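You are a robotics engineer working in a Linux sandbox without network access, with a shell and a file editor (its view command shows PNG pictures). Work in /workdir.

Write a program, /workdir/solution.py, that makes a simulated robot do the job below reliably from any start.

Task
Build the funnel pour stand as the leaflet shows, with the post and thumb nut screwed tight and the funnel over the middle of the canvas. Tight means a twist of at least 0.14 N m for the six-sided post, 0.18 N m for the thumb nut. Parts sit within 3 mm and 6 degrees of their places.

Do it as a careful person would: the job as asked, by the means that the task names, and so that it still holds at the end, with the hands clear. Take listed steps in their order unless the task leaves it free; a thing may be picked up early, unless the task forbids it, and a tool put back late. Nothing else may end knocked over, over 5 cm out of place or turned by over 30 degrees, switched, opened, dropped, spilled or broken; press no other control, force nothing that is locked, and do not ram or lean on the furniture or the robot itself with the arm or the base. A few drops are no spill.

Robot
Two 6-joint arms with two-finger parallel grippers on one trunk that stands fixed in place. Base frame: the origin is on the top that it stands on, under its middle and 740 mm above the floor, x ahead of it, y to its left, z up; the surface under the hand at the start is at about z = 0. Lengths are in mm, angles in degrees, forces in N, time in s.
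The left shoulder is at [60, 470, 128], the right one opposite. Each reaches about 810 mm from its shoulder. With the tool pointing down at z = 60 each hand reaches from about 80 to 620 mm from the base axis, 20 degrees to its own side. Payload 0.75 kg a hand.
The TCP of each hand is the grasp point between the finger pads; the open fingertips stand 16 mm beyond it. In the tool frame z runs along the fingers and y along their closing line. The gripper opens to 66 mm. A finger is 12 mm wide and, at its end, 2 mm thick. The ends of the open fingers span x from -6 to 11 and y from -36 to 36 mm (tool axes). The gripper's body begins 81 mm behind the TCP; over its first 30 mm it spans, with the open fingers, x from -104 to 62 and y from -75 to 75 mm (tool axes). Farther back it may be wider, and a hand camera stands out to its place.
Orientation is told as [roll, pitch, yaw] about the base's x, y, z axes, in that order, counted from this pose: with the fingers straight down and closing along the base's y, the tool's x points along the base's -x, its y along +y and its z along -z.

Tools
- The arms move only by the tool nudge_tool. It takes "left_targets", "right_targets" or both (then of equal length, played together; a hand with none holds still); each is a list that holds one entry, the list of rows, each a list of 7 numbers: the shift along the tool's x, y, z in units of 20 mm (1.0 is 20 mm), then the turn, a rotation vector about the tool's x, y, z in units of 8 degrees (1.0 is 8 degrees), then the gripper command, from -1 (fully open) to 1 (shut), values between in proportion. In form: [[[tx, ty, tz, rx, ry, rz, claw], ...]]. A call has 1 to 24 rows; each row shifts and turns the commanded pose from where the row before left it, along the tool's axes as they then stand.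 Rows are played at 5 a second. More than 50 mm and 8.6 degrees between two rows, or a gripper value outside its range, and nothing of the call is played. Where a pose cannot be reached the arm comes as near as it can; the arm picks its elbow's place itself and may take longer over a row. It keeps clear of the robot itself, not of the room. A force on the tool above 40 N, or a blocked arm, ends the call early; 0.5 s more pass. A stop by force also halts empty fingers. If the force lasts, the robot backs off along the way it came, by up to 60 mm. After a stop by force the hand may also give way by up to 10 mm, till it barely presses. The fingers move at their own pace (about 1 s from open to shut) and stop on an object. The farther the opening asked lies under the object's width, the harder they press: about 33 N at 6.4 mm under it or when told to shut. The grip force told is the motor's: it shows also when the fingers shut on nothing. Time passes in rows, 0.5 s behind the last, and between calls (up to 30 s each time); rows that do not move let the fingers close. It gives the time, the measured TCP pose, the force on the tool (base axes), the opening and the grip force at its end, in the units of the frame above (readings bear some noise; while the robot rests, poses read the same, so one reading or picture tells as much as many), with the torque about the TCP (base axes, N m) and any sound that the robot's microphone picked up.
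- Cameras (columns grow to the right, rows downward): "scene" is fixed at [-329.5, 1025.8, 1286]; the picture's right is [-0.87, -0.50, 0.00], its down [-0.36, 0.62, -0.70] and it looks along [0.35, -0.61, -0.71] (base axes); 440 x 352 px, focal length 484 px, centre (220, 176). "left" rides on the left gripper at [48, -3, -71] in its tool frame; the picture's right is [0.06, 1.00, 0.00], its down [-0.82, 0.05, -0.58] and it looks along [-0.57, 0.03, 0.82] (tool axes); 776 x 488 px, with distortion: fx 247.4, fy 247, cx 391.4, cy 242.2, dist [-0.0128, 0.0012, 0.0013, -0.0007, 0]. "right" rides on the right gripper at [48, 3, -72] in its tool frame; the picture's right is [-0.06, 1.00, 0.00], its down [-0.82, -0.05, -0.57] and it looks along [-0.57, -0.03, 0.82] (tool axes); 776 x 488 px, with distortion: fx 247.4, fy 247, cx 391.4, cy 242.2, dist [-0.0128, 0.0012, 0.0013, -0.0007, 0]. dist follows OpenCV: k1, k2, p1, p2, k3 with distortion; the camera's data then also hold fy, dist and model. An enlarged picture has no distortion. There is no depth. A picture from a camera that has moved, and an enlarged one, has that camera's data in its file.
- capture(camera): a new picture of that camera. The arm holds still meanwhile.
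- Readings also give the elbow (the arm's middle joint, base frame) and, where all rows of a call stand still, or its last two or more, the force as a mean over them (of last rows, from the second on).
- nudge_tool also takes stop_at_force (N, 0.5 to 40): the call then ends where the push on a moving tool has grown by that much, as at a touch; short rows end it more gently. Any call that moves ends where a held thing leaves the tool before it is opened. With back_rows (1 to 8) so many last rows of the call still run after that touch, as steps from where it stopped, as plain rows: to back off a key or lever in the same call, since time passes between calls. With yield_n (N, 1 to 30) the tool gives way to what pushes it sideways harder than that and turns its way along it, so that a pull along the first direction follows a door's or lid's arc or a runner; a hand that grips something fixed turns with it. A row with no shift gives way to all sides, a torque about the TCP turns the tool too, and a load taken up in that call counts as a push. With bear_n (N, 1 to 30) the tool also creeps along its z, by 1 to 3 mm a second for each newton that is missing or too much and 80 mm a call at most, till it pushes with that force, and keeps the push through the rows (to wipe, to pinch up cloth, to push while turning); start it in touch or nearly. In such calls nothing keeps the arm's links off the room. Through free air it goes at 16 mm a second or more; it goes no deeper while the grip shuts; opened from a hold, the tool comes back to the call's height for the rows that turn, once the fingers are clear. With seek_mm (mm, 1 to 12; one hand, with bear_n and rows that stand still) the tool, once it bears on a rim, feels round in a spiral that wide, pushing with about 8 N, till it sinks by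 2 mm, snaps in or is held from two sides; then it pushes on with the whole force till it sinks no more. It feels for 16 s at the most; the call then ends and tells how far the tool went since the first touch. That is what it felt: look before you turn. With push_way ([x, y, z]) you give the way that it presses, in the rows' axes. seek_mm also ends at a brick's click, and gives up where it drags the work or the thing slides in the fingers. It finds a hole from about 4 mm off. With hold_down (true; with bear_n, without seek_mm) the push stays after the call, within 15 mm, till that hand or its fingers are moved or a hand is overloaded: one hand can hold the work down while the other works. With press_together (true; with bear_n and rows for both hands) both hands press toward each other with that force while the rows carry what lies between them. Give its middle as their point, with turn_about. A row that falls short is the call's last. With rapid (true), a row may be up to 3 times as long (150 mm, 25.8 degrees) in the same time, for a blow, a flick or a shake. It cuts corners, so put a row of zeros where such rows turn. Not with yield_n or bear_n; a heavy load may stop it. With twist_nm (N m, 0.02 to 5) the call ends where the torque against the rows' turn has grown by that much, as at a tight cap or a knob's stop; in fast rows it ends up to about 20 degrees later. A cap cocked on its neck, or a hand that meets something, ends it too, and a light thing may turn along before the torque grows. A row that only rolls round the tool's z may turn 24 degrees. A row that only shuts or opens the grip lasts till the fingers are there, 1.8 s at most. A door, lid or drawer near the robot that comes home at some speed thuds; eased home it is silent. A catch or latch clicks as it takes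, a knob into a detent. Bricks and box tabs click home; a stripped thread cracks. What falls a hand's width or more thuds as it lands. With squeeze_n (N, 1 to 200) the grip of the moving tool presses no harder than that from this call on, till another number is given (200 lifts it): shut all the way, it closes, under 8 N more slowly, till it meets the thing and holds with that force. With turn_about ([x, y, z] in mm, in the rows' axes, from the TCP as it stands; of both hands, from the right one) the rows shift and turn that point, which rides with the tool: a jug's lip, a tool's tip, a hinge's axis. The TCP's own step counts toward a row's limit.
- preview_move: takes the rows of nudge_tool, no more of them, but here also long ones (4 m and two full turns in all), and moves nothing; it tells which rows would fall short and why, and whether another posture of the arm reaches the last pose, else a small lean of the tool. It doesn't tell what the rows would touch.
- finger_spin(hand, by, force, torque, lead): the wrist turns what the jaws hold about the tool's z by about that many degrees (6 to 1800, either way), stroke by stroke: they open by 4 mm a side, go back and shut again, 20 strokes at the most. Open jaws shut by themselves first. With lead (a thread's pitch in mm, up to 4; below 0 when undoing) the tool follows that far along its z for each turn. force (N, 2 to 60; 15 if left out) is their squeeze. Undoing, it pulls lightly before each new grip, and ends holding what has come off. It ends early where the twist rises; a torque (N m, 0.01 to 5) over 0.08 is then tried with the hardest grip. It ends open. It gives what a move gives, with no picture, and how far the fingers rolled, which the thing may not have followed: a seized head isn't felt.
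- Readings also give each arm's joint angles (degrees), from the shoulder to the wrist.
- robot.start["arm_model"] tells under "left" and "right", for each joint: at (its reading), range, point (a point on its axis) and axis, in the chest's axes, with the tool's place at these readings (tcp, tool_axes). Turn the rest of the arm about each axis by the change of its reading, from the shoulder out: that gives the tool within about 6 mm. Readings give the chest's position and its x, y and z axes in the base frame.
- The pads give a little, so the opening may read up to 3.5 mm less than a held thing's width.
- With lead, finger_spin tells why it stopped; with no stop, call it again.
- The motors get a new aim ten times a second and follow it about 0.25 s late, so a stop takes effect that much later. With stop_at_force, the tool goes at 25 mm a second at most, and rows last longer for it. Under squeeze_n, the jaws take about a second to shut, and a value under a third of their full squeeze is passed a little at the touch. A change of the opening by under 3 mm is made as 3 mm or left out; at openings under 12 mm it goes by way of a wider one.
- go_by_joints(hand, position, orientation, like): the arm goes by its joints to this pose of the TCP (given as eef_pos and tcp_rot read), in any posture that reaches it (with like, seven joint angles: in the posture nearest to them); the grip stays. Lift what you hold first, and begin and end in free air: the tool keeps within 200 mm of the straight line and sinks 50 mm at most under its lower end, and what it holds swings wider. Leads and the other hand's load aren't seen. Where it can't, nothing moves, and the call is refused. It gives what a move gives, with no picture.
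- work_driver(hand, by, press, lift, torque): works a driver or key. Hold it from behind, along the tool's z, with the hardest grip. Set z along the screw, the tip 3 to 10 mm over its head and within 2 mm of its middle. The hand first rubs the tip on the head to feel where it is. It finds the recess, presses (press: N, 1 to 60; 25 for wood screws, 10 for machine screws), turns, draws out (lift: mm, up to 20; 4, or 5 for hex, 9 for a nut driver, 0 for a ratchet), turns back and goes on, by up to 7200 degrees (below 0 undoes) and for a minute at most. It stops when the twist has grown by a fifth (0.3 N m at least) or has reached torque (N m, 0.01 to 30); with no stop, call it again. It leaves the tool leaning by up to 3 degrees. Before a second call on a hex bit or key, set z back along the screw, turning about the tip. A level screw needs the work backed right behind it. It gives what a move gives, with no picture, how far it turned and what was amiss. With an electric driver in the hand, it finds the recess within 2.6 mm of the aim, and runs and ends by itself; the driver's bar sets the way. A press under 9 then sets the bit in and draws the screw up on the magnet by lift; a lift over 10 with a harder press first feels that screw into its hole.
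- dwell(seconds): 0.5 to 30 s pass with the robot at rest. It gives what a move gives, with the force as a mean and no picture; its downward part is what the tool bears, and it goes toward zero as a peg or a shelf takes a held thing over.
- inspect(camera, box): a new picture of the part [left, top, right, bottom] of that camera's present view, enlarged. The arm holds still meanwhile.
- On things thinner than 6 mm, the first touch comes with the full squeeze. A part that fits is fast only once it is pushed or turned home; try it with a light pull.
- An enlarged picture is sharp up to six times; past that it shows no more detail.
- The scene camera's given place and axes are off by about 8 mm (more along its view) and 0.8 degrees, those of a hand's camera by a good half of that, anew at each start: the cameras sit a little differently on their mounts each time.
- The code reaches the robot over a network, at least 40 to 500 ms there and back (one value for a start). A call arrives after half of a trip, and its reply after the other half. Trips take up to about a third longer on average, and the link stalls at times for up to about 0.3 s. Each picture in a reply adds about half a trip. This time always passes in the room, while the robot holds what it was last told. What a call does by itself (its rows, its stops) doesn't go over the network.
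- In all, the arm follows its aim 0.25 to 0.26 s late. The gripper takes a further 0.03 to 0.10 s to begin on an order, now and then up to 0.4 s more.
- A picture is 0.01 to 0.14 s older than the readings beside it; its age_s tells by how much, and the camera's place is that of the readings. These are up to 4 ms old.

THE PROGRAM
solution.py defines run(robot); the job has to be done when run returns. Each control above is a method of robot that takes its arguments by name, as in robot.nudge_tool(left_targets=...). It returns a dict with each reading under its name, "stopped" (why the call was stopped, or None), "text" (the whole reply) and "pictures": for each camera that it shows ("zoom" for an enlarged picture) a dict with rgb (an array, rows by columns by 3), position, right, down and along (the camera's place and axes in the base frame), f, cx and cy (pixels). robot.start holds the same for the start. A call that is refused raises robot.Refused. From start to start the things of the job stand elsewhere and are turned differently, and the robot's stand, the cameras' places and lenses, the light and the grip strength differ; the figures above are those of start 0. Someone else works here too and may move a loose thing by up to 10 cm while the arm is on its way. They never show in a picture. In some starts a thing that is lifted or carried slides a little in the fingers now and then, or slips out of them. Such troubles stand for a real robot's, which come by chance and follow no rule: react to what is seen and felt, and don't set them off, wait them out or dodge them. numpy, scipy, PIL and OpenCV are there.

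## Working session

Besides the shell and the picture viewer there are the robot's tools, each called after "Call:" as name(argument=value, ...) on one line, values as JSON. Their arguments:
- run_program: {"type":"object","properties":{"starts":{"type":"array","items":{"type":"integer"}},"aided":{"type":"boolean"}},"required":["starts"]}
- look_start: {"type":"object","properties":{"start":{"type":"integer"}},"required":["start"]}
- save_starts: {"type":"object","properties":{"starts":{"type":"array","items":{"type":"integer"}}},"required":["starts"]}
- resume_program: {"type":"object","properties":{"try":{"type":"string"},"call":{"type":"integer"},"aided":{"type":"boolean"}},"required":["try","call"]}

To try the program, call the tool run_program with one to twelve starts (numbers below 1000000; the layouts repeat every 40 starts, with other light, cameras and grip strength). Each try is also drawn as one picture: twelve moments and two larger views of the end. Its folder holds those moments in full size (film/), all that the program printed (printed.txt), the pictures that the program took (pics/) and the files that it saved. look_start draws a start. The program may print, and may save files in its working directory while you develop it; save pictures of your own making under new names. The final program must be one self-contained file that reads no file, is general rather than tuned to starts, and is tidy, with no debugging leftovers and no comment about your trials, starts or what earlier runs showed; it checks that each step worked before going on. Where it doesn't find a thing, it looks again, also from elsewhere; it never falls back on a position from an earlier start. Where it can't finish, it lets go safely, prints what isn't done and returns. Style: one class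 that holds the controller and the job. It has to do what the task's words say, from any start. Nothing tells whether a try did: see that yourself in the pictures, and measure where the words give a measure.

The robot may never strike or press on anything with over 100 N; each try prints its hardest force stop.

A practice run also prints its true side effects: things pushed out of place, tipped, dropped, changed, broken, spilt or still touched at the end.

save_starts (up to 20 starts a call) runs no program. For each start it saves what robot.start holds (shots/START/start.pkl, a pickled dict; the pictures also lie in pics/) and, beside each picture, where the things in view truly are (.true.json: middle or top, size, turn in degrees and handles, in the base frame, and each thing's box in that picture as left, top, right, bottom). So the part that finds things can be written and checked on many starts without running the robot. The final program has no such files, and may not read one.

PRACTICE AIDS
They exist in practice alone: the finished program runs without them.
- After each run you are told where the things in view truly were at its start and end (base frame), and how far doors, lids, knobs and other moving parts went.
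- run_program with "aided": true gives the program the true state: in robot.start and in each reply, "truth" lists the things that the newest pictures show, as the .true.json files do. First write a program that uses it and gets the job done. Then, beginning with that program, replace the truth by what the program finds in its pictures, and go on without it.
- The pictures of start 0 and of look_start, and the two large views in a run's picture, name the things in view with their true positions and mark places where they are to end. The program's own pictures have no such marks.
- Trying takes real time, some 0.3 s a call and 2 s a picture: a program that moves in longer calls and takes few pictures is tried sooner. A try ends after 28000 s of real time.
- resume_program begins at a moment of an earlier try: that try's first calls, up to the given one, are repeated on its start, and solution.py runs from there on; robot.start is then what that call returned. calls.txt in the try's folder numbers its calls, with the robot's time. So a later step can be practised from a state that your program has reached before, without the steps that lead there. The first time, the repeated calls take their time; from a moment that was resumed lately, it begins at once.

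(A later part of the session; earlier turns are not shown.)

```bash
cd /workdir; sed -n 520,640p src/m_control.py
```

```text
        self.travel(arm, shift(22 * Z) @ stances()[1])
        views = self.look(arm)
        self.measure_grip(arm, views)
        under, holding = stances()
        self.settle(arm, shift(10 * Z) @ holding, 1.2)
        self.glide(arm, holding, 3, touching=True)
        arm.held = None
        self.set_gap(arm, OPEN)
        self.glide(arm, under, 3)
        self.glide(arm, shift(-5 * Z) @ under, 3)
        self.back_off(arm)
        canvas.pose = self.seat_of(canvas)

    def install_canvas(self):
        """Lays the canvas on the risers, and nudges it till it is centred and square."""
        canvas = self.named("canvas")
        for _ in range(10):
            self.study(canvas)
            seat = self.seat_of(canvas)
            seat = seat @ turn(Z, 180 * round(heading((inverse(seat) @ canvas.pose)[:3, 0]) / 180))
            miss = twist_of(inverse(seat) @ canvas.pose)
            canvas.built = length(miss[:2]) < 30 and abs(miss[2]) < 4
            if not canvas.built:
                self.move_canvas(canvas)
            elif length(miss[:2]) < 1.5 and abs(miss[5]) < 2:
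                return
            else:
                plan = plan_push(self.arms, self.scene(canvas), canvas, seat)
                self.shove(plan, 0)
                way = unit(plan.move[:3, 3])
                canvas.pose = shift(way * dot((seat - canvas.pose)[:3, 3], way)) @ canvas.pose
        raise Setback("the canvas won't come to its place")

    def tighten(self, part):
        """Screws a part down stroke by stroke, till the twist stops the wrist twice over."""
        thread, grip = THREADS[part.name], GRIPS[part.name]
        home = self.seat_of(part)
        above = np.clip(part.pose[2, 3] - home[2, 3], 0, thread.travel)
        tools = frame(turn(Z, heading(part.pose[:3, 0]) + np.arange(0, 360, thread.flats))[:, :3, :3], home[:3, 3]) @ grip.plain
        arm = min(self.arms, key=lambda arm: length(arm.shoulder - home[:3, 3]) - 25 * (arm is self.right))
        tool = tools[abs(joints_for(arm, tools)[:, 5] + 125).argmin()]
        self.travel(arm, within_reach(arm, shift((above + 25) * Z) @ tool, 0))
        self.set_gap(arm, grip.wide)
        for _ in range(int(2 * 360 * thread.travel / thread.pitch / thread.stroke)):
            self.settle(arm, shift(above * Z) @ tool)
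            self.set_gap(arm, 0)
            check(abs(arm.gap - grip.width) < 6, f"the fingers missed the {part.name}")
            start = arm.q[5]
            if self.roll(arm, thread.stroke, twist_nm=thread.twist):
                self.glide(arm, arm.tool)
                if self.roll(arm, 40, twist_nm=thread.twist):
                    part.pose = frame(turn(Z, heading(arm.tool[:3, 0]))[:3, :3], home[:3, 3])
                    self.release(arm, grip.wide)
                    return
            self.set_gap(arm, grip.wide)
            above = max(above - (arm.q[5] - start) / 360 * thread.pitch, 0)
            self.roll(arm, -thread.flats * round((arm.q[5] + 125) / thread.flats))
            tool = frame(turn(Z, heading(arm.tool[:3, 0]) + 180)[:3, :3], home[:3, 3]) @ grip.plain
        raise Setback(f"the {part.name} doesn't come tight")

    def screw_on(self, part):
        self.install(part)
        self.tighten(part)
        self.study(part)
        check(abs((part.pose - self.seat_of(part))[2, 3]) < 2.5, f"the {part.name} isn't down")

    def ring_offset(self):
        """By how much the ring arm is turned, anticlockwise, from over the canvas's middle."""
        ring = self.named("ring arm")
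        self.study(ring)
        return wrap(heading(apply(inverse(self.pan.pose) @ ring.pose, 105 * X) - STUD) + 90)

    def screw_on_nut(self):
        """Tightens the nut, which drags the ring arm clockwise; turning that on clockwise keeps the nut tight."""
        nut, ring = self.named("nut"), self.named("ring arm")
        self.screw_on(nut)
        for _ in range(6):
            offset = self.ring_offset()
            if abs(offset) < 0.7:
                return
            by = -offset + 8 * (offset < 0)
            self.shove(plan_ring_turn(self.arms, self.scene(ring), ring, by), 15)
            ring.pose = ring.pose @ turn(Z, by)
            self.tighten(nut)
        raise Setback("the ring arm won't come over the canvas's middle")

    def persist(self, step):
        for _ in range(6):
            try:
                return step() or True
            except (Setback, self.robot.Refused) as trouble:
                print("Setback:", trouble)
                try:
                    self.recover()
                except (Setback, self.robot.Refused) as more:
                    print("Setback:", more)
        return False

    def build(self):
        part = self.named
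        todo = [("finding the parts", self.survey), ("placing the pan", self.place_pan),
                *((f"riser {k + 1}", lambda k=k: self.install_riser(PINS[k])) for k in range(4)),
                ("the canvas", self.install_canvas),
                ("the post", lambda: self.screw_on(part("post"))),
                ("the sleeve", lambda: self.install(part("sleeve"))),
                ("the ring arm", lambda: self.install(part("ring arm"))),
                ("the thumb nut", self.screw_on_nut),
                ("the funnel", lambda: self.install(part("funnel"))),
                ("the divider", lambda: self.install(part("divider")))]
        while todo and self.persist(todo[0][1]):
            todo.pop(0)
        for arm in self.arms:
            self.persist(lambda: self.park(arm))
        print("Not done: " + ", ".join(what for what, _ in todo) if todo else "The stand is built.")


def run(robot):
    FunnelStand(robot).build()
```

```bash
cd /workdir; cat src/a_geometry.py src/b_shapes.py src/c_parts.py
```

```text
"""Builds the funnel pour stand with two arms, guided by the hand cameras.

Lengths are in mm, angles in degrees, forces in N. A pose is a 4 x 4 matrix.
"""
from functools import cache
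from types import SimpleNamespace as Record

import cv2
import numpy as np
from scipy import ndimage
from scipy.spatial import ConvexHull, cKDTree
from scipy.spatial.transform import Rotation

X, Y, Z = np.eye(3)
STAR = np.r_[np.eye(3), -np.eye(3)]
RAD = np.pi / 180


# ---------------------------------------------------------------- rigid motions

def length(v):
    return np.linalg.norm(v, axis=-1)


def unit(v):
    v = np.asarray(v, float)
    return v / np.maximum(length(v), 1e-12)[..., None]


def dot(a, b):
    return np.einsum("...i,...i->...", a, b)


def angle(a, b):
    return np.arccos(np.clip(dot(unit(a), unit(b)), -1, 1)) / RAD


def wrap(degrees, period=360):
    return (degrees + period / 2) % period - period / 2


def heading(v):
    return np.arctan2(v[..., 1], v[..., 0]) / RAD


def ramp(value, low, high):
    return np.clip((value - low) / (high - low), 0, 1)


def frame(axes=np.eye(3), origin=(0, 0, 0)):
    axes, origin = np.asarray(axes, float), np.asarray(origin, float)
    pose = np.zeros(np.broadcast_shapes(axes.shape[:-2], origin.shape[:-1]) + (4, 4))
    pose[..., :3, :3], pose[..., :3, 3], pose[..., 3, 3] = axes, origin, 1
    return pose


def shift(by):
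    return frame(origin=by)


def turn(axis, degrees):
    """The rotation about an axis through the origin; one for each angle given."""
    cross = np.cross(np.eye(3), unit(axis))
    a = np.asarray(degrees, float)[..., None, None] * RAD
    return frame(np.eye(3) + np.sin(a) * cross + (1 - np.cos(a)) * cross @ cross)


def turn_about(point, axis, degrees):
    return shift(point) @ turn(axis, degrees) @ shift(-np.asarray(point))


def swing(a, b):
    """The least rotation that takes direction a to direction b."""
    return turn(np.cross(a, b), angle(a, b))


def motion(twist):
    """The pose given by a shift and a rotation vector."""
    return shift(twist[:3]) @ turn(twist[3:], length(twist[3:]))


def twist_of(pose):
    return np.r_[pose[:3, 3], Rotation.from_matrix(pose[:3, :3]).as_rotvec(degrees=True)]


def inverse(pose):
    axes = np.swapaxes(pose[..., :3, :3], -1, -2)
    return frame(axes, -(axes @ pose[..., :3, 3:])[..., 0])


def apply(pose, points):
    return np.asarray(points, float) @ pose[:3, :3].T + pose[:3, 3]


def between(a, b, share):
    """The pose that lies the given share of the way from a to b."""
    return a @ motion(twist_of(inverse(a) @ b) * share)


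def twists(pose):
    """Columns: what unit shifts along, and turns about, the pose's axes are in the base frame."""
    axes, origin = pose[:3, :3], pose[:3, 3]
    return np.block([[axes, np.cross(origin, axes.T).T * RAD], [np.zeros((3, 3)), axes * RAD]])


def steps(low, high, size):
    return np.arange(low, high + size / 2, size)


def grid(*axes):
    return np.stack(np.meshgrid(*axes, indexing="ij"), -1)


# ---------------------------------------------------------------- arms

DOWN = turn(Y, 180)
JOINTS = [0, 1, 3, 4, 5, 6]
ERROR_SPREAD = np.repeat([2.5, 2.5, 5, 0.3, 1.5, 0.5], 3) + 7 * (np.arange(18) == 14)


def read_pose(reply, hand):
    axes = Rotation.from_euler("xyz", reply[hand + "_tcp_rot"], degrees=True).as_matrix()
    return frame(axes, reply[hand + "_eef_pos"]) @ DOWN


def camera_pose(picture):
    axes = np.array([picture["right"], picture["down"], picture["along"]]).T
    return frame(Rotation.from_matrix(axes).as_matrix(), picture["position"])


def camera_lens(picture):
    return Record(size=np.array(picture["rgb"].shape[1::-1]), centre=np.array([picture["cx"], picture["cy"]]),
                  focus=np.array([picture["f"], picture.get("fy", picture["f"])]), dist=picture.get("dist", np.zeros(5)))


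def make_arm(start, hand):
    """An arm's measures, its errors (none known yet) and its state."""
    model, picture = start["arm_model"][hand], start["pictures"][hand]
    _, shoulder, elbow, _, wrist, _ = np.array(model["point"])[JOINTS]
    tcp, upper = np.array(model["tcp"]), elbow - shoulder
    sense = np.array([1, 1, 1, 1, 1, 1] if model["axis"][0][2] > 0 else [-1, 1, 1, -1, 1, -1])
    arm = Record(
        hand=hand, side=np.sign(shoulder[1]), shoulder=shoulder + start["chest position"],
        links=length(np.array([upper, wrist - elbow, tcp - wrist])),
        crank=np.arctan2(length(upper[:2]), upper[2]) / RAD - model["at"][1],
        limits=np.sort(np.array(model["range"])[JOINTS] * sense[:, None]),
        told_mount=inverse(read_pose(start, hand)) @ camera_pose(picture), lens=camera_lens(picture),
        tint=np.zeros(3), play=np.zeros(6), claw=-1.0, parked=False, held=None, grip=np.eye(4), width=0)
    set_errors(arm, np.zeros(18))
    return arm


def set_errors(arm, errors):
    """Six joint offsets, the twist of the arm's foot and the twist of its camera on the mount."""
    arm.errors, arm.offsets = errors, errors[:6]
    arm.base = shift(arm.shoulder) @ motion(errors[6:12]) @ shift(-arm.shoulder)
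    arm.mount = arm.told_mount @ motion(errors[12:])


def link_poses(arm, q):
    """The frames of the six joints and of the tool, for the angles q."""
    q = np.moveaxis(np.asarray(q, float), -1, 0)
    waist = shift(arm.shoulder) @ turn(Z, q[0])
    upper = waist @ turn(Y, q[1] + arm.crank)
    fore = upper @ shift(arm.links[0] * Z) @ turn(Y, q[2] - arm.crank)
    roll = fore @ shift(arm.links[1] * Z) @ turn(Z, q[3])
    wrist = roll @ turn(Y, q[4])
    flange = wrist @ turn(Z, q[5])
    return waist, upper, fore, roll, wrist, flange, flange @ shift(arm.links[2] * Z)


def told_tool(arm, q):
    return link_poses(arm, q)[-1]


def told_joints(arm, pose):
    """The joint angles at which the tool reads the given pose or poses."""
    upper, fore, hand = arm.links
    wrist = pose[..., :3, 3] - hand * pose[..., :3, 2] - arm.shoulder
    span = length(wrist)
    bend = np.arccos(np.clip((span ** 2 - upper ** 2 - fore ** 2) / (2 * upper * fore), -1, 1))
    lean = (np.arctan2(length(wrist[..., :2]), wrist[..., 2])
            - np.arctan2(fore * np.sin(bend), upper + fore * np.cos(bend)))
    rest = turn(Y, -(lean + bend) / RAD) @ turn(Z, -heading(wrist)) @ pose
    return np.stack([heading(wrist), lean / RAD - arm.crank, bend / RAD + arm.crank, heading(rest[..., :3, 2]),
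                     angle(rest[..., :3, 2], Z), heading(rest[..., 2, :3] * [-1, 1, 1])], -1)


def true_tool(arm, q):
    return arm.base @ told_tool(arm, q + arm.offsets)


def joints_for(arm, pose):
    """The joint readings at which the tool truly stands at the given pose or poses."""
    return told_joints(arm, inverse(arm.base) @ pose) - arm.offsets


def joint_slack(arm, q):
    """How far each joint's aim leads it for the arm's weight, and at most for its friction."""
    load = length(link_poses(arm, q)[3][..., :2, 3] - arm.shoulder[:2])[..., None] / 480
    return (load * [0, -1.1, 0, 0, 0, 0] + [0, 0, -0.45, 0, 0, 0],
            load * [0, 0.75, 0, 0, 0, 0] + [0.12, 0, 0.26, 0.1, 0.18, 0.15])


def leeway(arm, q):
    """Degrees left before a joint's limit, the stretched elbow or the straight wrist."""
    bend = np.minimum(q[..., 2], q[..., 2] + arm.offsets[2]) - arm.crank
    ends = np.minimum(q - arm.limits[:, 0], arm.limits[:, 1] - q).min(-1)
    return np.minimum(ends, np.minimum(bend - 15, q[..., 4] - 10))


def tool_pose(point, yaw=0, lean=0, toward=0):
    """The tool turned by yaw from its home, then leant so that its tips point toward a heading."""
    return shift(point) @ turn(turn(Z, toward)[:3, 1], -lean) @ turn(Z, yaw) @ DOWN


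# ---------------------------------------------------------------- shapes

def solid(corners, faces):
    """A closed triangle mesh with its creases, ready for outlines and lines of sight."""
    corners, faces = np.asarray(corners, float), np.asarray(faces)
    a, b, c = corners[faces.T]
    normals = np.cross(b - a, c - a)
    real = length(normals) > 1e-9
    faces, normals = faces[real], unit(normals[real])
    sharing = {}
    for number, face in enumerate(faces):
        for k in range(3):
            sharing.setdefault(tuple(sorted((face[k], face[k - 1]))), []).append(number)
    ends, sides = (np.array(x) for x in zip(*sharing.items()))
    fold = angle(*normals[sides.T])
    middle = (corners.min(0) + corners.max(0)) / 2
    return Record(corners=corners, faces=faces, normals=normals, a=a[real], ab=(b - a)[real], ac=(c - a)[real],
                  ends=corners[ends[fold > 0.3]], sides=sides[fold > 0.3], sharp=fold[fold > 0.3] > 35,
                  middle=middle, radius=length(corners - middle).max())


def lathe(profile, sides=36, phase=0):
    """The solid swept about z by a profile of (radius, height), listed from the bottom outward and up."""
    around = turn(Z, phase + np.arange(sides) * 360 / sides)[:, :3, 0]
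    corners, rings = [], []
    for radius, height in profile:
        rings.append(len(corners) + np.arange(sides) * (radius > 0))
        corners += list(radius * around + height * Z) if radius else [height * Z]
    faces = []
    for low, high in zip(rings, rings[1:] + rings[:int(profile[0][0] > 0)]):
        faces += list(zip(low, np.roll(low, -1), np.roll(high, -1))) + list(zip(low, np.roll(high, -1), high))
    return solid(corners, faces)


def rod(radius, low, high, sides=36, phase=0):
    return lathe([(0, low), (radius, low), (radius, high), (0, high)], sides, phase)


def tube(inner, outer, low, high):
    return lathe([(inner, low), (outer, low), (outer, high), (inner, high)])


def hull(points):
    points = np.asarray(points, float)
    skin = ConvexHull(points)
    a, b, c = points[skin.simplices.T]
    outward = dot(np.cross(b - a, c - a), skin.equations[:, :3]) > 0
    return solid(points, np.where(outward[:, None], skin.simplices, skin.simplices[:, ::-1]))


def block(x, y, z):
    return hull(grid(x, y, z).reshape(-1, 3))


def moved(shape, pose):
    return solid(apply(pose, shape.corners), shape.faces)


def joined(*shapes):
    firsts = np.cumsum([0] + [len(s.corners) for s in shapes])
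    return solid(np.vstack([s.corners for s in shapes]), np.vstack([s.faces + n for s, n in zip(shapes, firsts)]))


def hides(shape, eye, points):
    """Which points lie behind the shape, seen from the eye; all in the shape's frame."""
    rays, hidden, to_middle = points - eye, np.zeros(len(points), bool), shape.middle - eye
    spans = length(rays)
    along = np.clip(rays @ to_middle / spans, 0, spans)
    near = np.flatnonzero(along * (along - 2 * rays @ to_middle / spans) + to_middle @ to_middle < shape.radius ** 2)
    if len(near):
        front = dot(shape.normals, eye - shape.a) > 0
        origin, ab, ac = eye - shape.a[front], shape.ab[front], shape.ac[front]
        planes = np.array([np.cross(ac, ab).T, np.cross(ac, origin).T, np.cross(origin, ab).T], np.float32)
        height = -dot(origin, planes[0].T).astype(np.float32)
        for some in np.array_split(near, 1 + len(near) // 1000):
            scale, u, v = rays[some].astype(np.float32) @ planes
            hidden[some] = ((np.minimum(u, v) > -1e-5 * scale) & (u + v < (1 + 1e-5) * scale)
                            & (height < scale * (1 - 0.3 / spans[some, None]).astype(np.float32))).any(1)
    return hidden


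def visible_edges(shape, eye, spacing):
    """Points on the edges in sight, the way across each edge, and whether it is on the silhouette."""
    front = (dot(shape.normals, eye - shape.a) > 0)[shape.sides]
    limb = front[:, 0] != front[:, 1]
    used = np.flatnonzero(limb | front[:, 0] & shape.sharp)
    first, last = shape.ends[used, 0], shape.ends[used, 1]
    run = np.r_[0, np.cumsum(length(last - first))]
    at = np.arange(spacing / 2, run[-1], spacing)
    edge = np.searchsorted(run, at) - 1
    along = unit(last - first)[edge]
    points = first[edge] + along * (at - run[edge])[:, None]
    across = unit(np.cross(along, points - eye))
    across *= np.where(dot(across, shape.normals[shape.sides[used[edge]]].sum(1)) < 0, -1, 1)[:, None]
    limb = limb[used[edge]]
    seen = ~hides(shape, eye, points + 0.05 * across * limb[:, None])
    points, across, limb = points[seen], across[seen], limb[seen]
    return points, across, limb & ~hides(shape, eye, eye + 9 * (points + 0.7 * across - eye))


def skin_points(shape, spacing=4):
    """Points that cover the shape's surface about that far apart."""
    points = []
    for a, ab, ac in zip(shape.a, shape.ab, shape.ac):
        u, v = grid(*(np.linspace(0, 1, 2 + int(length(side) / spacing * 1.5)) for side in (ab, ac))).reshape(-1, 2).T
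        points.append((a + u[:, None] * ab + v[:, None] * ac)[u + v < 1.001])
    points = np.vstack(points)
    return points[np.unique(np.round(points / spacing), axis=0, return_index=True)[1]]


# ---------------------------------------------------------------- the things of the job
# A colour class maps red, blue and light (see log_colour) to a fit from 0 to 1.

WOOD = np.array([0.09, -0.19, 5.25])
COLOURS = {
    "slate": lambda red, blue, light: ramp(blue - red, -0.2, 0.15),
    "grey": lambda red, blue, light: ramp(blue - red, -0.22, -0.08) * ramp(blue - red, 0.17, 0.1) * ramp(light, 4.2, 4.5),
    "white": lambda red, blue, light: ramp(blue - red, -0.22, -0.08) * ramp(blue - red, 0.19, 0.07) * ramp(light, 4.3, 4.8),
    "steel": lambda red, blue, light: ramp(blue - red, -0.28, -0.12) * ramp(blue - red, 0.6, 0.4),
    "black": lambda red, blue, light: ramp(light, 4.55, 4.15) * ramp(abs(blue - red), 0.5, 0.3),
    "blue": lambda red, blue, light: ramp(blue - red, 0.35, 0.75),
    "yellow": lambda red, blue, light: ramp(red - blue * 2.5, 0.9, 1.7) * ramp(red + blue * 0.6, 0.05, -0.1),
    "red": lambda red, blue, light: ramp(red, 0.3, 0.65),
    "cloth": lambda red, blue, light: np.maximum(ramp(red, 0.25, 0.4), ramp(blue, -0.35, -0.5)),
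}
FINGER = hull([(x, y, z) for z, xs, ys in ((16.5, (-3, 8), (0, 2.5)), (-44, (-27, 29), (3, 26)), (-81, (-22, 27), (5, 26)))
               for x in xs for y in ys])
FINGERS = [(side, hull(FINGER.corners * [1, side, 1])) for side in (1, -1)]
OPEN = 66
FLOOR = 8
PINS = np.array([(-60, 11, FLOOR), (60, 11, FLOOR), (-60, -61, FLOOR), (60, -61, FLOOR)], float)
STUD = np.array([0, 80, FLOOR], float)
MIDDLE = PINS.mean(0)
TRAY = lathe([(0, 0), (155.6, 0), (155.6, 16), (151.3, 16), (151.3, FLOOR), (0, FLOOR)], 4, 45)
PEGS = joined(*(moved(lathe([(0, 0), (4, 0), (4, 10.3), (2.3, 12), (0, 12)], 16), shift(pin)) for pin in PINS),
              moved(lathe([(0, 0), (3.7, 0), (3.7, 13.2), (3, 14), (0, 14)], 16), shift(STUD)))


def make_kind(shape, colour=None, tilts=(0,), period=360, spins=(0,), levels=(1, 6)):
    """A kind of thing: its shape and colour, and the tilts, turns and heights at which it may rest."""
    skin = skin_points(shape, np.clip(shape.radius / 40, 3, 7))
    rests = [[turn(Z, yaw) @ turn(Y, tilt) @ turn(Z, spin) for yaw in yaws for spin in spins] for tilt in tilts
             for yaws in (np.arange(0, 360, 10).reshape(4, -1) if tilt % 180 else [np.arange(0, period, 10)])]
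    rests = [np.array([shift((level - apply(pose, shape.corners)[:, 2].min()) * Z - apply(pose, skin.mean(0)) * [1, 1, 0])
                       @ pose for pose in poses for level in levels]) for poses in rests]
    return Record(shape=shape, colour=COLOURS.get(colour), skin=skin, rests=rests)


KINDS = {
    "board": make_kind(block((-125, 125), (-110, 110), (0, 6)), "slate", period=10, levels=[0]),
    "tray": make_kind(TRAY, "grey", period=90, levels=[0]),
    "pegs": make_kind(PEGS),
    "pan": make_kind(joined(TRAY, PEGS), "grey"),
    "leaflet": make_kind(hull([(x, y, z) for x, z in ((-93, 0), (93, 0), (0, 265)) for y in (-210, 210)]), "white"),
    "cover": make_kind(block((-110, 110), (-110, 110), (0, 35))),
    "holder": make_kind(tube(20.3, 29, 0, 56)),
    "block": make_kind(block((-50, 50), (-20, 20), (0, 35))),
    "peg": make_kind(rod(4, 0, 14, 12)),
    "riser": make_kind(lathe([(0, 14), (4.3, 14), (4.3, 0), (14, 0), (14, 4.5), (12.35, 4.5), (11.55, 30), (0, 30)]),
                       "white", (0, 21, 94, 180), 10),
    "canvas": make_kind(block((-75, 75), (-50, 50), (0, 16)), "white", period=180, levels=(4, 41)),
    "post": make_kind(joined(rod(12, 0, 68, 6), lathe([(0, 68), (5, 68), (5, 137), (3.7, 137), (3.7, 151), (0, 151)], 20)),
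                      "steel", (0, 90), 60, levels=[6]),
    "sleeve": make_kind(tube(5.3, 10, 0, 50), "black", (0, 72, 90), 10),
    "ring arm": make_kind(joined(tube(5.3, 12, 0, 20), moved(tube(20, 28, 0, 8), shift(105 * X)),
                                 block((10, 79), (-7, 7), (0, 8)), block((10, 71), (-4, 4), (8, 17))), "blue", (0, 180)),
    "nut": make_kind(joined(tube(4.2, 15, 5, 15), tube(4.2, 8.5, 0, 5)), "yellow", (0, 35, 90, 180), 10),
    "funnel": make_kind(lathe([(4, 0), (6, 0), (6, 18), (19.2, 40.5), (19.2, 50), (28, 50), (28, 74), (25, 74), (25, 53),
                               (17, 53), (17, 41), (4, 18)]), "red", (0, 68, 180), 10, levels=(1, 6, 12)),
    "divider": make_kind(joined(block((-23.4, 23.4), (-1.5, 1.5), (0, 21)), block((-1.5, 1.5), (-23.4, 23.4), (0, 21)),
                                lathe([(0, 21), (4, 21), (4, 29), (7, 29), (7, 43), (0, 43)], 24)),
                         "yellow", (0, 16, 115), 90, (0, 45)),
}


def make_thing(name, pose, seat=None):
    return Record(name=name, pose=pose, seat=seat, built=False, **vars(KINDS[name]))


def middle_of(thing):
    return apply(thing.pose, thing.shape.middle)


def make_grip(width, squeeze, heights, depths, mouth, rests, period=0, spins=steps(0, 345, 15)):
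    """How a part is taken: across that width, at one of the heights on its axis, so far toward the fingertips.

    It has to be lowered by mouth onto its seat, can be put aside at the tilts in rests,
    and looks the same after a turn by period (0 if its turn doesn't matter).
    """
    height, depth, spin, tilt = grid(heights, depths, spins, steps(-120, 120, 7.5)).reshape(-1, 4).T
    grasps = shift(height[:, None] * Z) @ turn(Z, spin) @ turn(Y, tilt) @ DOWN @ shift(-depth[:, None] * Z)
    costs = abs(height - heights[0]) / 10 + abs(depth - depths[0]) / 4 + (tilt / 40) ** 2
    return Record(width=width, wide=min(width + 12, OPEN), squeeze=squeeze, grasps=grasps, costs=costs, mouth=mouth,
                  rests=rests, period=period, plain=shift(heights[0] * Z) @ DOWN @ shift(-depths[0] * Z))


GRIPS = {
    "riser": make_grip(24.5, 200, [17], [7, 10, 12], 12, (0, 94)),
    "post": make_grip(21, 200, [62], [13], 9, (0, 90), spins=steps(0, 300, 60)),
    "sleeve": make_grip(20, 20, [32, 22], [4, 9, 12], 83, (0, 90)),
    "ring arm": make_grip(24, 200, [12], [9], 33, (0,), 360),
    "nut": make_grip(28.5, 200, [10], [9, 12], 5, (0, 90)),
    "funnel": make_grip(55.5, 20, [62], [6, 10], 25, (68,)),
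    "divider": make_grip(14, 200, [36], [8], 21, (0,), 90),
}
THREADS = {"post": Record(travel=5.3, pitch=1.25, flats=60, stroke=240, twist=0.35),
           "nut": Record(travel=8, pitch=1.25, flats=45, stroke=225, twist=0.3)}
```

```bash
cd /workdir; cat src/d_vision.py src/e_find.py
```

```text
# ---------------------------------------------------------------- pictures

def viewpoint(arm, q, gap, lens=None):
    view = Record(arm=arm, q=q, gap=gap, **vars(lens or arm.lens))
    place_view(view)
    return view


def make_view(picture, arm, reading):
    """A hand camera's picture, with the joint angles and the opening it was taken at."""
    told = camera_pose(picture) @ inverse(arm.told_mount)
    told[:3, 3] = reading[arm.hand + "_eef_pos"]
    view = viewpoint(arm, told_joints(arm, told), reading[arm.hand + "_finger_gap"], camera_lens(picture))
    view.rgb = cv2.GaussianBlur(picture["rgb"], (0, 0), 0.7)
    return view


def place_view(view):
    view.tool = true_tool(view.arm, view.q)
    view.pose = view.tool @ view.arm.mount
    view.eye = view.pose[:3, 3]


def project(view, points):
    points = apply(inverse(view.pose), points)
    x, y = np.moveaxis(np.clip(points[..., :2] / np.maximum(points[..., 2:], 1e-3), -3, 3), -1, 0)
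    k1, k2, p1, p2, k3 = view.dist
    r2 = x * x + y * y
    gain = 1 + r2 * (k1 + r2 * (k2 + r2 * k3))
    return np.stack([x * gain + 2 * p1 * x * y + p2 * (r2 + 2 * x * x),
                     y * gain + 2 * p2 * x * y + p1 * (r2 + 2 * y * y)], -1) * view.focus + view.centre


def pixel_slopes(view, points):
    """How each point's pixel moves as the point moves: N x 2 x 3."""
    return np.stack([project(view, points + 0.01 * axis) - project(view, points) for axis in (X, Y, Z)], -1) / 0.01


def sample(view, pixels):
    """The picture's colours at these pixels."""
    places = np.resize(pixels.astype(np.float32), (pixels.size // 2048 + 1, 1024, 2))
    found = cv2.remap(view.rgb, places, None, cv2.INTER_LINEAR, borderMode=cv2.BORDER_REPLICATE)
    return found.reshape(-1, 3)[:pixels.size // 2].reshape(*pixels.shape[:-1], 3).astype(np.float32)


def finger_things(tool, gap):
    return [Record(shape=shape, pose=tool @ shift(side * gap / 2 * Y)) for side, shape in FINGERS]


def in_sight(view, points, blockers=()):
    """Which points are in the picture and hidden neither by the fingers nor by the blockers."""
    pixels = project(view, points)
    seen = (pixels > 3).all(-1) & (pixels < view.size - 4).all(-1)
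    for thing in [*finger_things(view.tool, view.gap), *blockers]:
        into = inverse(thing.pose)
        seen[seen] = ~hides(thing.shape, apply(into, view.eye), apply(into, points[seen]))
    return seen


def log_colour(rgb):
    """Red and blue against green, and brightness, all as logarithms."""
    red, green, blue = np.moveaxis(np.log(rgb + 8), -1, 0)
    return np.stack([red - green, blue - green, np.maximum(np.maximum(red, green), blue)], -1)


def likeness(view, rgb, colour):
    """How well colours from this view fit a colour class, from 0 to 1."""
    return colour(*np.moveaxis(log_colour(rgb) - view.arm.tint, -1, 0))


def find_tint(views):
    """A camera's colour cast, taken from the wood of the table."""
    spots = grid(steps(80, 500, 10), steps(-450, 450, 10), [0]).reshape(-1, 3)
    seen = np.vstack([log_colour(sample(view, project(view, spots[in_sight(view, spots)]))) for view in views])
    seen = seen[(seen[:, 0] < 0.3) & (seen[:, 1] > -0.5)]
    warmth = seen[:, 0] - seen[:, 1]
    return np.median(seen[abs(warmth - np.percentile(warmth, 80)) < 0.05], axis=0) - WOOD


def outline(view, thing, blockers=(), spacing=3):
    """The thing's edges in a view: their pixels, their outward normals, and how these move with the thing."""
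    shape, eye = thing.shape, apply(inverse(thing.pose), view.eye)
    points, across, limb = visible_edges(shape, eye, spacing * length(eye - shape.middle) / view.focus[0])
    points, across = apply(thing.pose, points), across @ thing.pose[:3, :3].T
    seen = in_sight(view, points, [b for b in blockers if b is not thing])
    points, across, limb = points[seen], across[seen], limb[seen]
    slopes = pixel_slopes(view, points)
    normals = unit(dot(slopes, np.cross(across, points - view.eye)[:, None]))[:, ::-1] * [1, -1]
    normals *= np.sign(dot(normals, dot(slopes, across[:, None])))[:, None]
    pull = np.einsum("ni,nij->nj", normals, slopes)
    return Record(pixels=project(view, points), normals=normals, limb=limb, points=points,
                  wrench=np.c_[pull, np.cross(points, pull)])


def profiles(view, line, offsets):
    """The picture's colours so many pixels outward of each outline point."""
    across = line.pixels[:, None] + offsets[:, None] * line.normals[:, None]
    along = line.normals[:, None, ::-1] * [1, -1]
    return sum(sample(view, across + k * along) for k in (-1, 0, 1)) / 3


def contrast(profile):
    """How fast the colour changes along profiles; a clear edge has 1 or more."""
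    return length(profile[:, :-2] - profile[:, 2:]) / (8 + 0.05 * profile[:, 1:-1].mean(-1))


def edge_offsets(view, line, reach, colour=None):
    """How far outward of each outline point the picture's edge lies, and how clear that edge is.

    With a colour, the edge is where that colour ends; without, it is the nearest strong change.
    """
    if not len(line.pixels):
        return np.zeros(0), np.zeros(0)
    pitch = max(0.5, reach / 10)
    offsets = steps(-reach - 2 * pitch, reach + 2 * pitch, pitch)
    profile = profiles(view, line, offsets)
    if colour:
        profile = likeness(view, profile, colour)
        strength = np.maximum(profile[:, :-2] - profile[:, 2:], 0) * line.limb[:, None] / 0.25
    else:
        strength = contrast(profile)
    before, here, after = strength[:, :-2], strength[:, 1:-1], strength[:, 2:]
    peaks = np.sqrt(here) * (here >= before) * (here > after) * np.exp(-0.6 * (offsets[2:-2] / reach) ** 2)
    best = np.arange(len(peaks)), peaks.argmax(1)
    bow = np.minimum(before[best] - 2 * here[best] + after[best], -1e-9)
    found = offsets[2:-2][best[1]] + np.clip(0.5 * (before[best] - after[best]) / bow, -1, 1) * pitch
    return found, np.clip(here[best], 0, 1) ** 2 * (peaks[best] > 0)


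def robust_step(rows, values, weights, scale, drift, spread):
    """One least-squares step that discounts outliers, and its covariance.

    The unknowns have drifted so far from what was expected of them, within that spread.
    """
    step = np.zeros(rows.shape[1])
    for slack in (4, 2, 1, 1):
        trust = weights / scale ** 2 / (1 + ((values - rows @ step) / (2 * slack * scale)) ** 2) ** 2
        covariance = np.linalg.inv(rows.T @ (rows * trust[:, None]) + np.diag(spread ** -2.0))
        step = covariance @ (rows.T @ (trust * values) - drift / spread ** 2)
    return step, covariance


def error_twists(view):
    """Columns: how each of its arm's 18 errors moves the view's camera."""
    arm = view.arm
    links = link_poses(arm, view.q + arm.offsets)
    joints = [twists(arm.base @ link)[:, axis] for link, axis in zip(links, (5, 4, 4, 5, 4, 5))]
    return np.c_[np.transpose(joints), twists(shift(arm.shoulder)), twists(view.pose)]


def calibrate(arms, marks, views, reaches):
    """Fits the arms' errors, and the places of things that lie flat, to those things' outlines."""
    spread = np.r_[np.tile(ERROR_SPREAD, len(arms)), np.tile([50, 50, 10], len(marks))]
    first = 18 * len(arms)
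    for reach in reaches:
        rows, values, weights = [], [], []
        for view in views:
            slot, slopes = 18 * [arm.hand for arm in arms].index(view.arm.hand), error_twists(view)
            for k, mark in enumerate(marks):
                line = outline(view, mark, spacing=6)
                offsets, clear = edge_offsets(view, line, reach, mark.colour if reach > 2 else None)
                row = np.zeros((len(offsets), len(spread)))
                row[:, slot:slot + 18] = -line.wrench @ slopes
                row[:, first + 3 * k:first + 3 * k + 3] = line.wrench @ twists(mark.pose)[:, [0, 1, 5]]
                rows.append(row), values.append(offsets), weights.append(0.1 * clear)
        drift = np.concatenate([arm.errors for arm in arms] + [np.zeros(3 * len(marks))])
        step, _ = robust_step(np.vstack(rows), np.concatenate(values), np.concatenate(weights), reach / 5, drift, spread)
        for arm, change in zip(arms, step[:first].reshape(-1, 18)):
            set_errors(arm, arm.errors + change)
        for mark, (x, y, yaw) in zip(marks, step[first:].reshape(-1, 3)):
            mark.pose = mark.pose @ shift((x, y, 0)) @ turn(Z, yaw)
        for view in views:
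            place_view(view)


# ---------------------------------------------------------------- finding things

def votes_for(colour, points, views, blockers=()):
    """How well each point shows a colour, on average over the views that see it; 0.3 where none does."""
    flat = points.reshape(-1, 3)
    total, count = np.full(len(flat), 0.15), np.full(len(flat), 0.5)
    for view in views:
        seen = in_sight(view, flat, blockers)
        total[seen] += likeness(view, sample(view, project(view, flat[seen])), colour)
        count += seen
    return (total / count).reshape(points.shape[:-1])


def likely_spots(name, views, blockers, area, level, count):
    """The places in an area (x and y ranges) at that level where the thing's colour stands out at its size."""
    kind = KINDS[name]
    cell, radius = np.clip(kind.shape.radius / 6, 4, 15), kind.shape.radius
    tops = [apply(pose, kind.shape.corners)[:, 2].max() for pose in kind.rests[0]]
    spots = grid(*(steps(low - radius, high + radius, cell) for low, high in area), np.linspace(9, 0.8 * max(tops), 4))
    plan = votes_for(kind.colour, spots + level * Z, views, blockers).max(-1) ** 2
    score = ndimage.gaussian_filter(plan, 0.4 * radius / cell) - 0.7 * ndimage.gaussian_filter(plan, 1.2 * radius / cell)
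    spots = spots[:, :, 0] * [1, 1, 0] + level * Z
    inside = (abs(spots[..., :2] - np.mean(area, 1)) <= np.ptp(area, 1) / 2 + cell / 2).all(-1)
    score = np.where(inside, score, 0)
    peaks = (score == ndimage.maximum_filter(score, 1 + 2 * int(0.6 * radius / cell))) & (score > 0.02)
    return spots[peaks][np.argsort(-score[peaks])[:count]]


def likely_poses(name, views, blockers, spot):
    """For each way that the thing can rest, its best pose near the spot, with a score; the best first."""
    kind = KINDS[name]
    cell, radius = max(2.5, kind.shape.radius / 18), kind.shape.radius
    outer = hull(kind.shape.corners)
    halo = skin_points(outer, 2 * cell)
    halo += 2.5 * cell * unit(halo - outer.middle)
    skin, halo = (p[np.random.default_rng(0).permutation(len(p))[:150]] for p in (kind.skin, halo))
    probes, signs = np.vstack([skin, halo]), np.r_[np.full(len(skin), 1 / len(skin)), np.full(len(halo), -0.6 / len(halo))]
    cells = [np.round((poses[:, None, :3, :3] @ probes[..., None])[..., 0] / cell + poses[:, None, :3, 3] / cell).astype(int)
             for poses in kind.rests]
    wide, slack = max(abs(c[..., :2]).max() for c in cells), int(0.45 * radius / cell) + 2
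    side = np.arange(-wide - slack, wide + slack + 1)
    volume = votes_for(kind.colour, spot + cell * grid(side, side, np.arange(max(c[..., 2].max() for c in cells) + 1)),
                       views, blockers)
    moves = grid(*[np.arange(-slack, slack + 1)] * 2, [0]).reshape(-1, 3)
    strides, found = np.array(volume.strides) // volume.itemsize, []
    for poses, places in zip(kind.rests, cells):
        index = np.maximum(places + [wide + slack, wide + slack, 0], 0) @ strides
        scores = np.array([volume.ravel()[index + move @ strides] @ signs for move in moves])
        move, pose = np.unravel_index(scores.argmax(), scores.shape)
        found.append((scores.max(), shift(spot + cell * moves[move]) @ poses[pose]))
    return sorted(found, key=lambda pair: -pair[0])


def edge_match(thing, view, blockers, reach, colour=None):
    """The thing's outline in a view, how far off the edges lie (mm), how clear they are, and a pixel's size."""
    line = outline(view, thing, blockers)
    pixel = length(view.eye - middle_of(thing)) / view.focus[0]
    offsets, clear = edge_offsets(view, line, max(reach / pixel, 1.5), colour)
    line.wrench *= pixel
    return line, offsets * pixel, clear, pixel


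def fit(thing, views, blockers, spread, reach=4, axes=np.eye(3)):
    """Moves the thing onto its outline in the views: first by colour, then by any edge.

    The spread tells how unsure its place and turn are, along and about the axes; the reach how far to search.
    """
    drift, spread = np.zeros(6), np.asarray(spread, float)
    coarse = [(size, thing.colour) for size in (25, 15, 10, 7, 5, 4, 3, 2) if size <= reach]
    for size, colour in coarse + [(size, None) for size in (2, 1.3, 0.8, 0.6) if size < reach + 1.5]:
        centre, rows, values, weights = frame(axes, middle_of(thing)), [], [], []
        for view in views:
            line, offsets, clear, pixel = edge_match(thing, view, blockers, size, colour)
            noise = max(size / 4, 0.4 * pixel)
            rows.append(line.wrench @ twists(centre) / noise), values.append(offsets / noise), weights.append(0.15 * clear)
        step, _ = robust_step(np.vstack(rows), np.concatenate(values), np.concatenate(weights), 1, drift, spread)
        thing.pose = centre @ motion(step) @ inverse(centre) @ thing.pose
        drift += step
    return drift


def seek(thing, views, blockers, spread, axes=np.eye(3)):
    """Tries thousands of small moves within the spread, and fits the thing from the one that the views bear out best."""
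    centre, spread, offsets = frame(axes, middle_of(thing)), np.asarray(spread, float), steps(-12, 12, 0.25)
    rows, marks = [], []
    for view in views:
        pixel = length(view.eye - middle_of(thing)) / view.focus[0]
        line = outline(view, thing, blockers, 2 / pixel)
        profile = profiles(view, line, offsets / pixel)
        strength = contrast(profile)
        peaks = np.minimum(strength, 1) * (strength == ndimage.maximum_filter1d(strength, 5))
        mark = np.minimum(6 * ndimage.gaussian_filter1d(peaks, 2.4), 1)
        colour = likeness(view, profile[:, 1:-1], thing.colour) * line.limb[:, None]
        mark[:, 5:-5] += 0.5 * (colour[:, :-10] - colour[:, 10:])
        rows.append(line.wrench @ twists(centre) * pixel / 0.25), marks.append(mark)
    rows, marks = np.vstack(rows), np.vstack(marks)
    dice, moves = np.random.default_rng(0), np.zeros((1, 6))
    for share in (1, 0.4, 0.15):
        moves = np.vstack([moves, np.resize(moves, (3000, 6)) + share * spread * dice.normal(size=(3000, 6))])
        index = np.clip((moves @ rows.T + marks.shape[1] / 2).astype(int), 0, marks.shape[1] - 1)
        scores = marks[np.arange(len(marks)), index].sum(1) / (len(marks) + 10) - 0.005 * length(moves / spread) ** 2
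        moves = moves[np.argsort(-scores)[:30]]
    thing.pose = centre @ motion(moves[0]) @ inverse(centre) @ thing.pose
    fit(thing, views, blockers, spread, 0, axes)


def support(thing, views, blockers):
    """What share of the thing's edges the views show, and how well its colour fills just its silhouette."""
    edges, fills = [np.zeros(10)], [np.zeros(10)]
    for view in views:
        line, offsets, clear, pixel = edge_match(thing, view, blockers, 1)
        edges.append(np.sqrt(clear) * np.exp(-(offsets / max(0.6, 0.8 * pixel)) ** 2))
        if thing.colour:
            across = max(1.2 / pixel, 1.5) * line.normals[line.limb]
            inner, outer = (likeness(view, sample(view, line.pixels[line.limb] + way * across), thing.colour) for way in (-1, 1))
            fills.append(inner - outer)
    return np.concatenate(edges).mean(), np.concatenate(fills).mean()


def best_views(views, point, blockers, count=6):
    views = [view for view in views if in_sight(view, point + 12 * STAR, blockers).sum() > 1]
    return sorted(views, key=lambda view: length(view.eye - point) / view.focus[0])[:count]


def merit(thing):
    return 2 * thing.score[0] + thing.score[1]


def find(name, views, blockers, spots, poses=()):
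    """The best match for a thing near the spots or at the poses, its support as thing.score; None if there is none."""
    guesses = sorted((guess for spot in spots for guess in likely_poses(name, views, blockers, spot)), key=lambda g: -g[0])
    guesses = [pose for score, pose in guesses[:8] if score > max(0.15, 0.7 * guesses[0][0])]
    expected = [pose @ turn(Z, spin) for pose in poses for spin in ((0, 20, -20) if name == "post" else (0,))]
    things, radius = [], KINDS[name].shape.radius
    for number, pose in enumerate([*expected, *poses, *guesses]):
        thing = make_thing(name, pose)
        near = best_views(views, middle_of(thing), blockers)
        if near:
            if number < len(expected):
                seek(thing, near, blockers, (2, 2, 2, 70 / radius, 70 / radius, 8 if name == "post" else 150 / radius))
            fit(thing, near, blockers, (8, 8, 4, 8, 8, 15), 0 if number < len(expected) else max(5, radius / 10))
            thing.score = support(thing, near, blockers)
            things.append(thing)
    return max(things, key=merit, default=None)


def find_flat(name, views, blockers, area):
    """The rough pose of a large thing that lies flat in the area; the area's middle if nothing stands out."""
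    spots = likely_spots(name, views, blockers, area, 0, 2)
    guesses = [guess for spot in spots for guess in likely_poses(name, views, blockers, spot)]
    return max(guesses, key=lambda guess: guess[0])[1] if guesses else shift([*np.mean(area, 1), 0])


def tidied(thing):
    """The thing's pose with a slight tilt taken out and, if it is round, with its x axis toward its tilt."""
    axis = thing.pose[:3, 2]
    pose = thing.pose
    if thing.name in ("riser", "sleeve", "nut", "funnel"):
        pose = shift(pose[:3, 3]) @ turn(Z, heading(axis)) @ turn(Y, angle(axis, Z))
    if angle(axis, Z) < 3:
        pose = shift(middle_of(thing)) @ swing(axis, Z) @ shift(-middle_of(thing)) @ pose
    return pose


def gone(thing, views, blockers):
    """Whether the views show that the thing isn't where it was."""
    core = apply(thing.pose, thing.skin[::1 + len(thing.skin) // 60])
    return thing.name != "post" and votes_for(thing.colour, core, views, blockers).mean() < 0.2


def find_cloths(views):
    """Points that fill the cloths on the table, as far as the views let them be told from empty space."""
    spots = grid(steps(100, 620, 12), steps(-720, 720, 12), steps(6, 102, 12))
    filled = np.logical_and.accumulate(votes_for(COLOURS["cloth"], spots, views) > 0.65, axis=2)
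    patches, count = ndimage.label(ndimage.binary_opening(filled[..., 0], np.ones((2, 2))))
    wide = np.isin(patches, np.flatnonzero(np.bincount(patches.ravel()) > 50)) & (patches > 0)
    return spots[filled & wide[..., None]]
```

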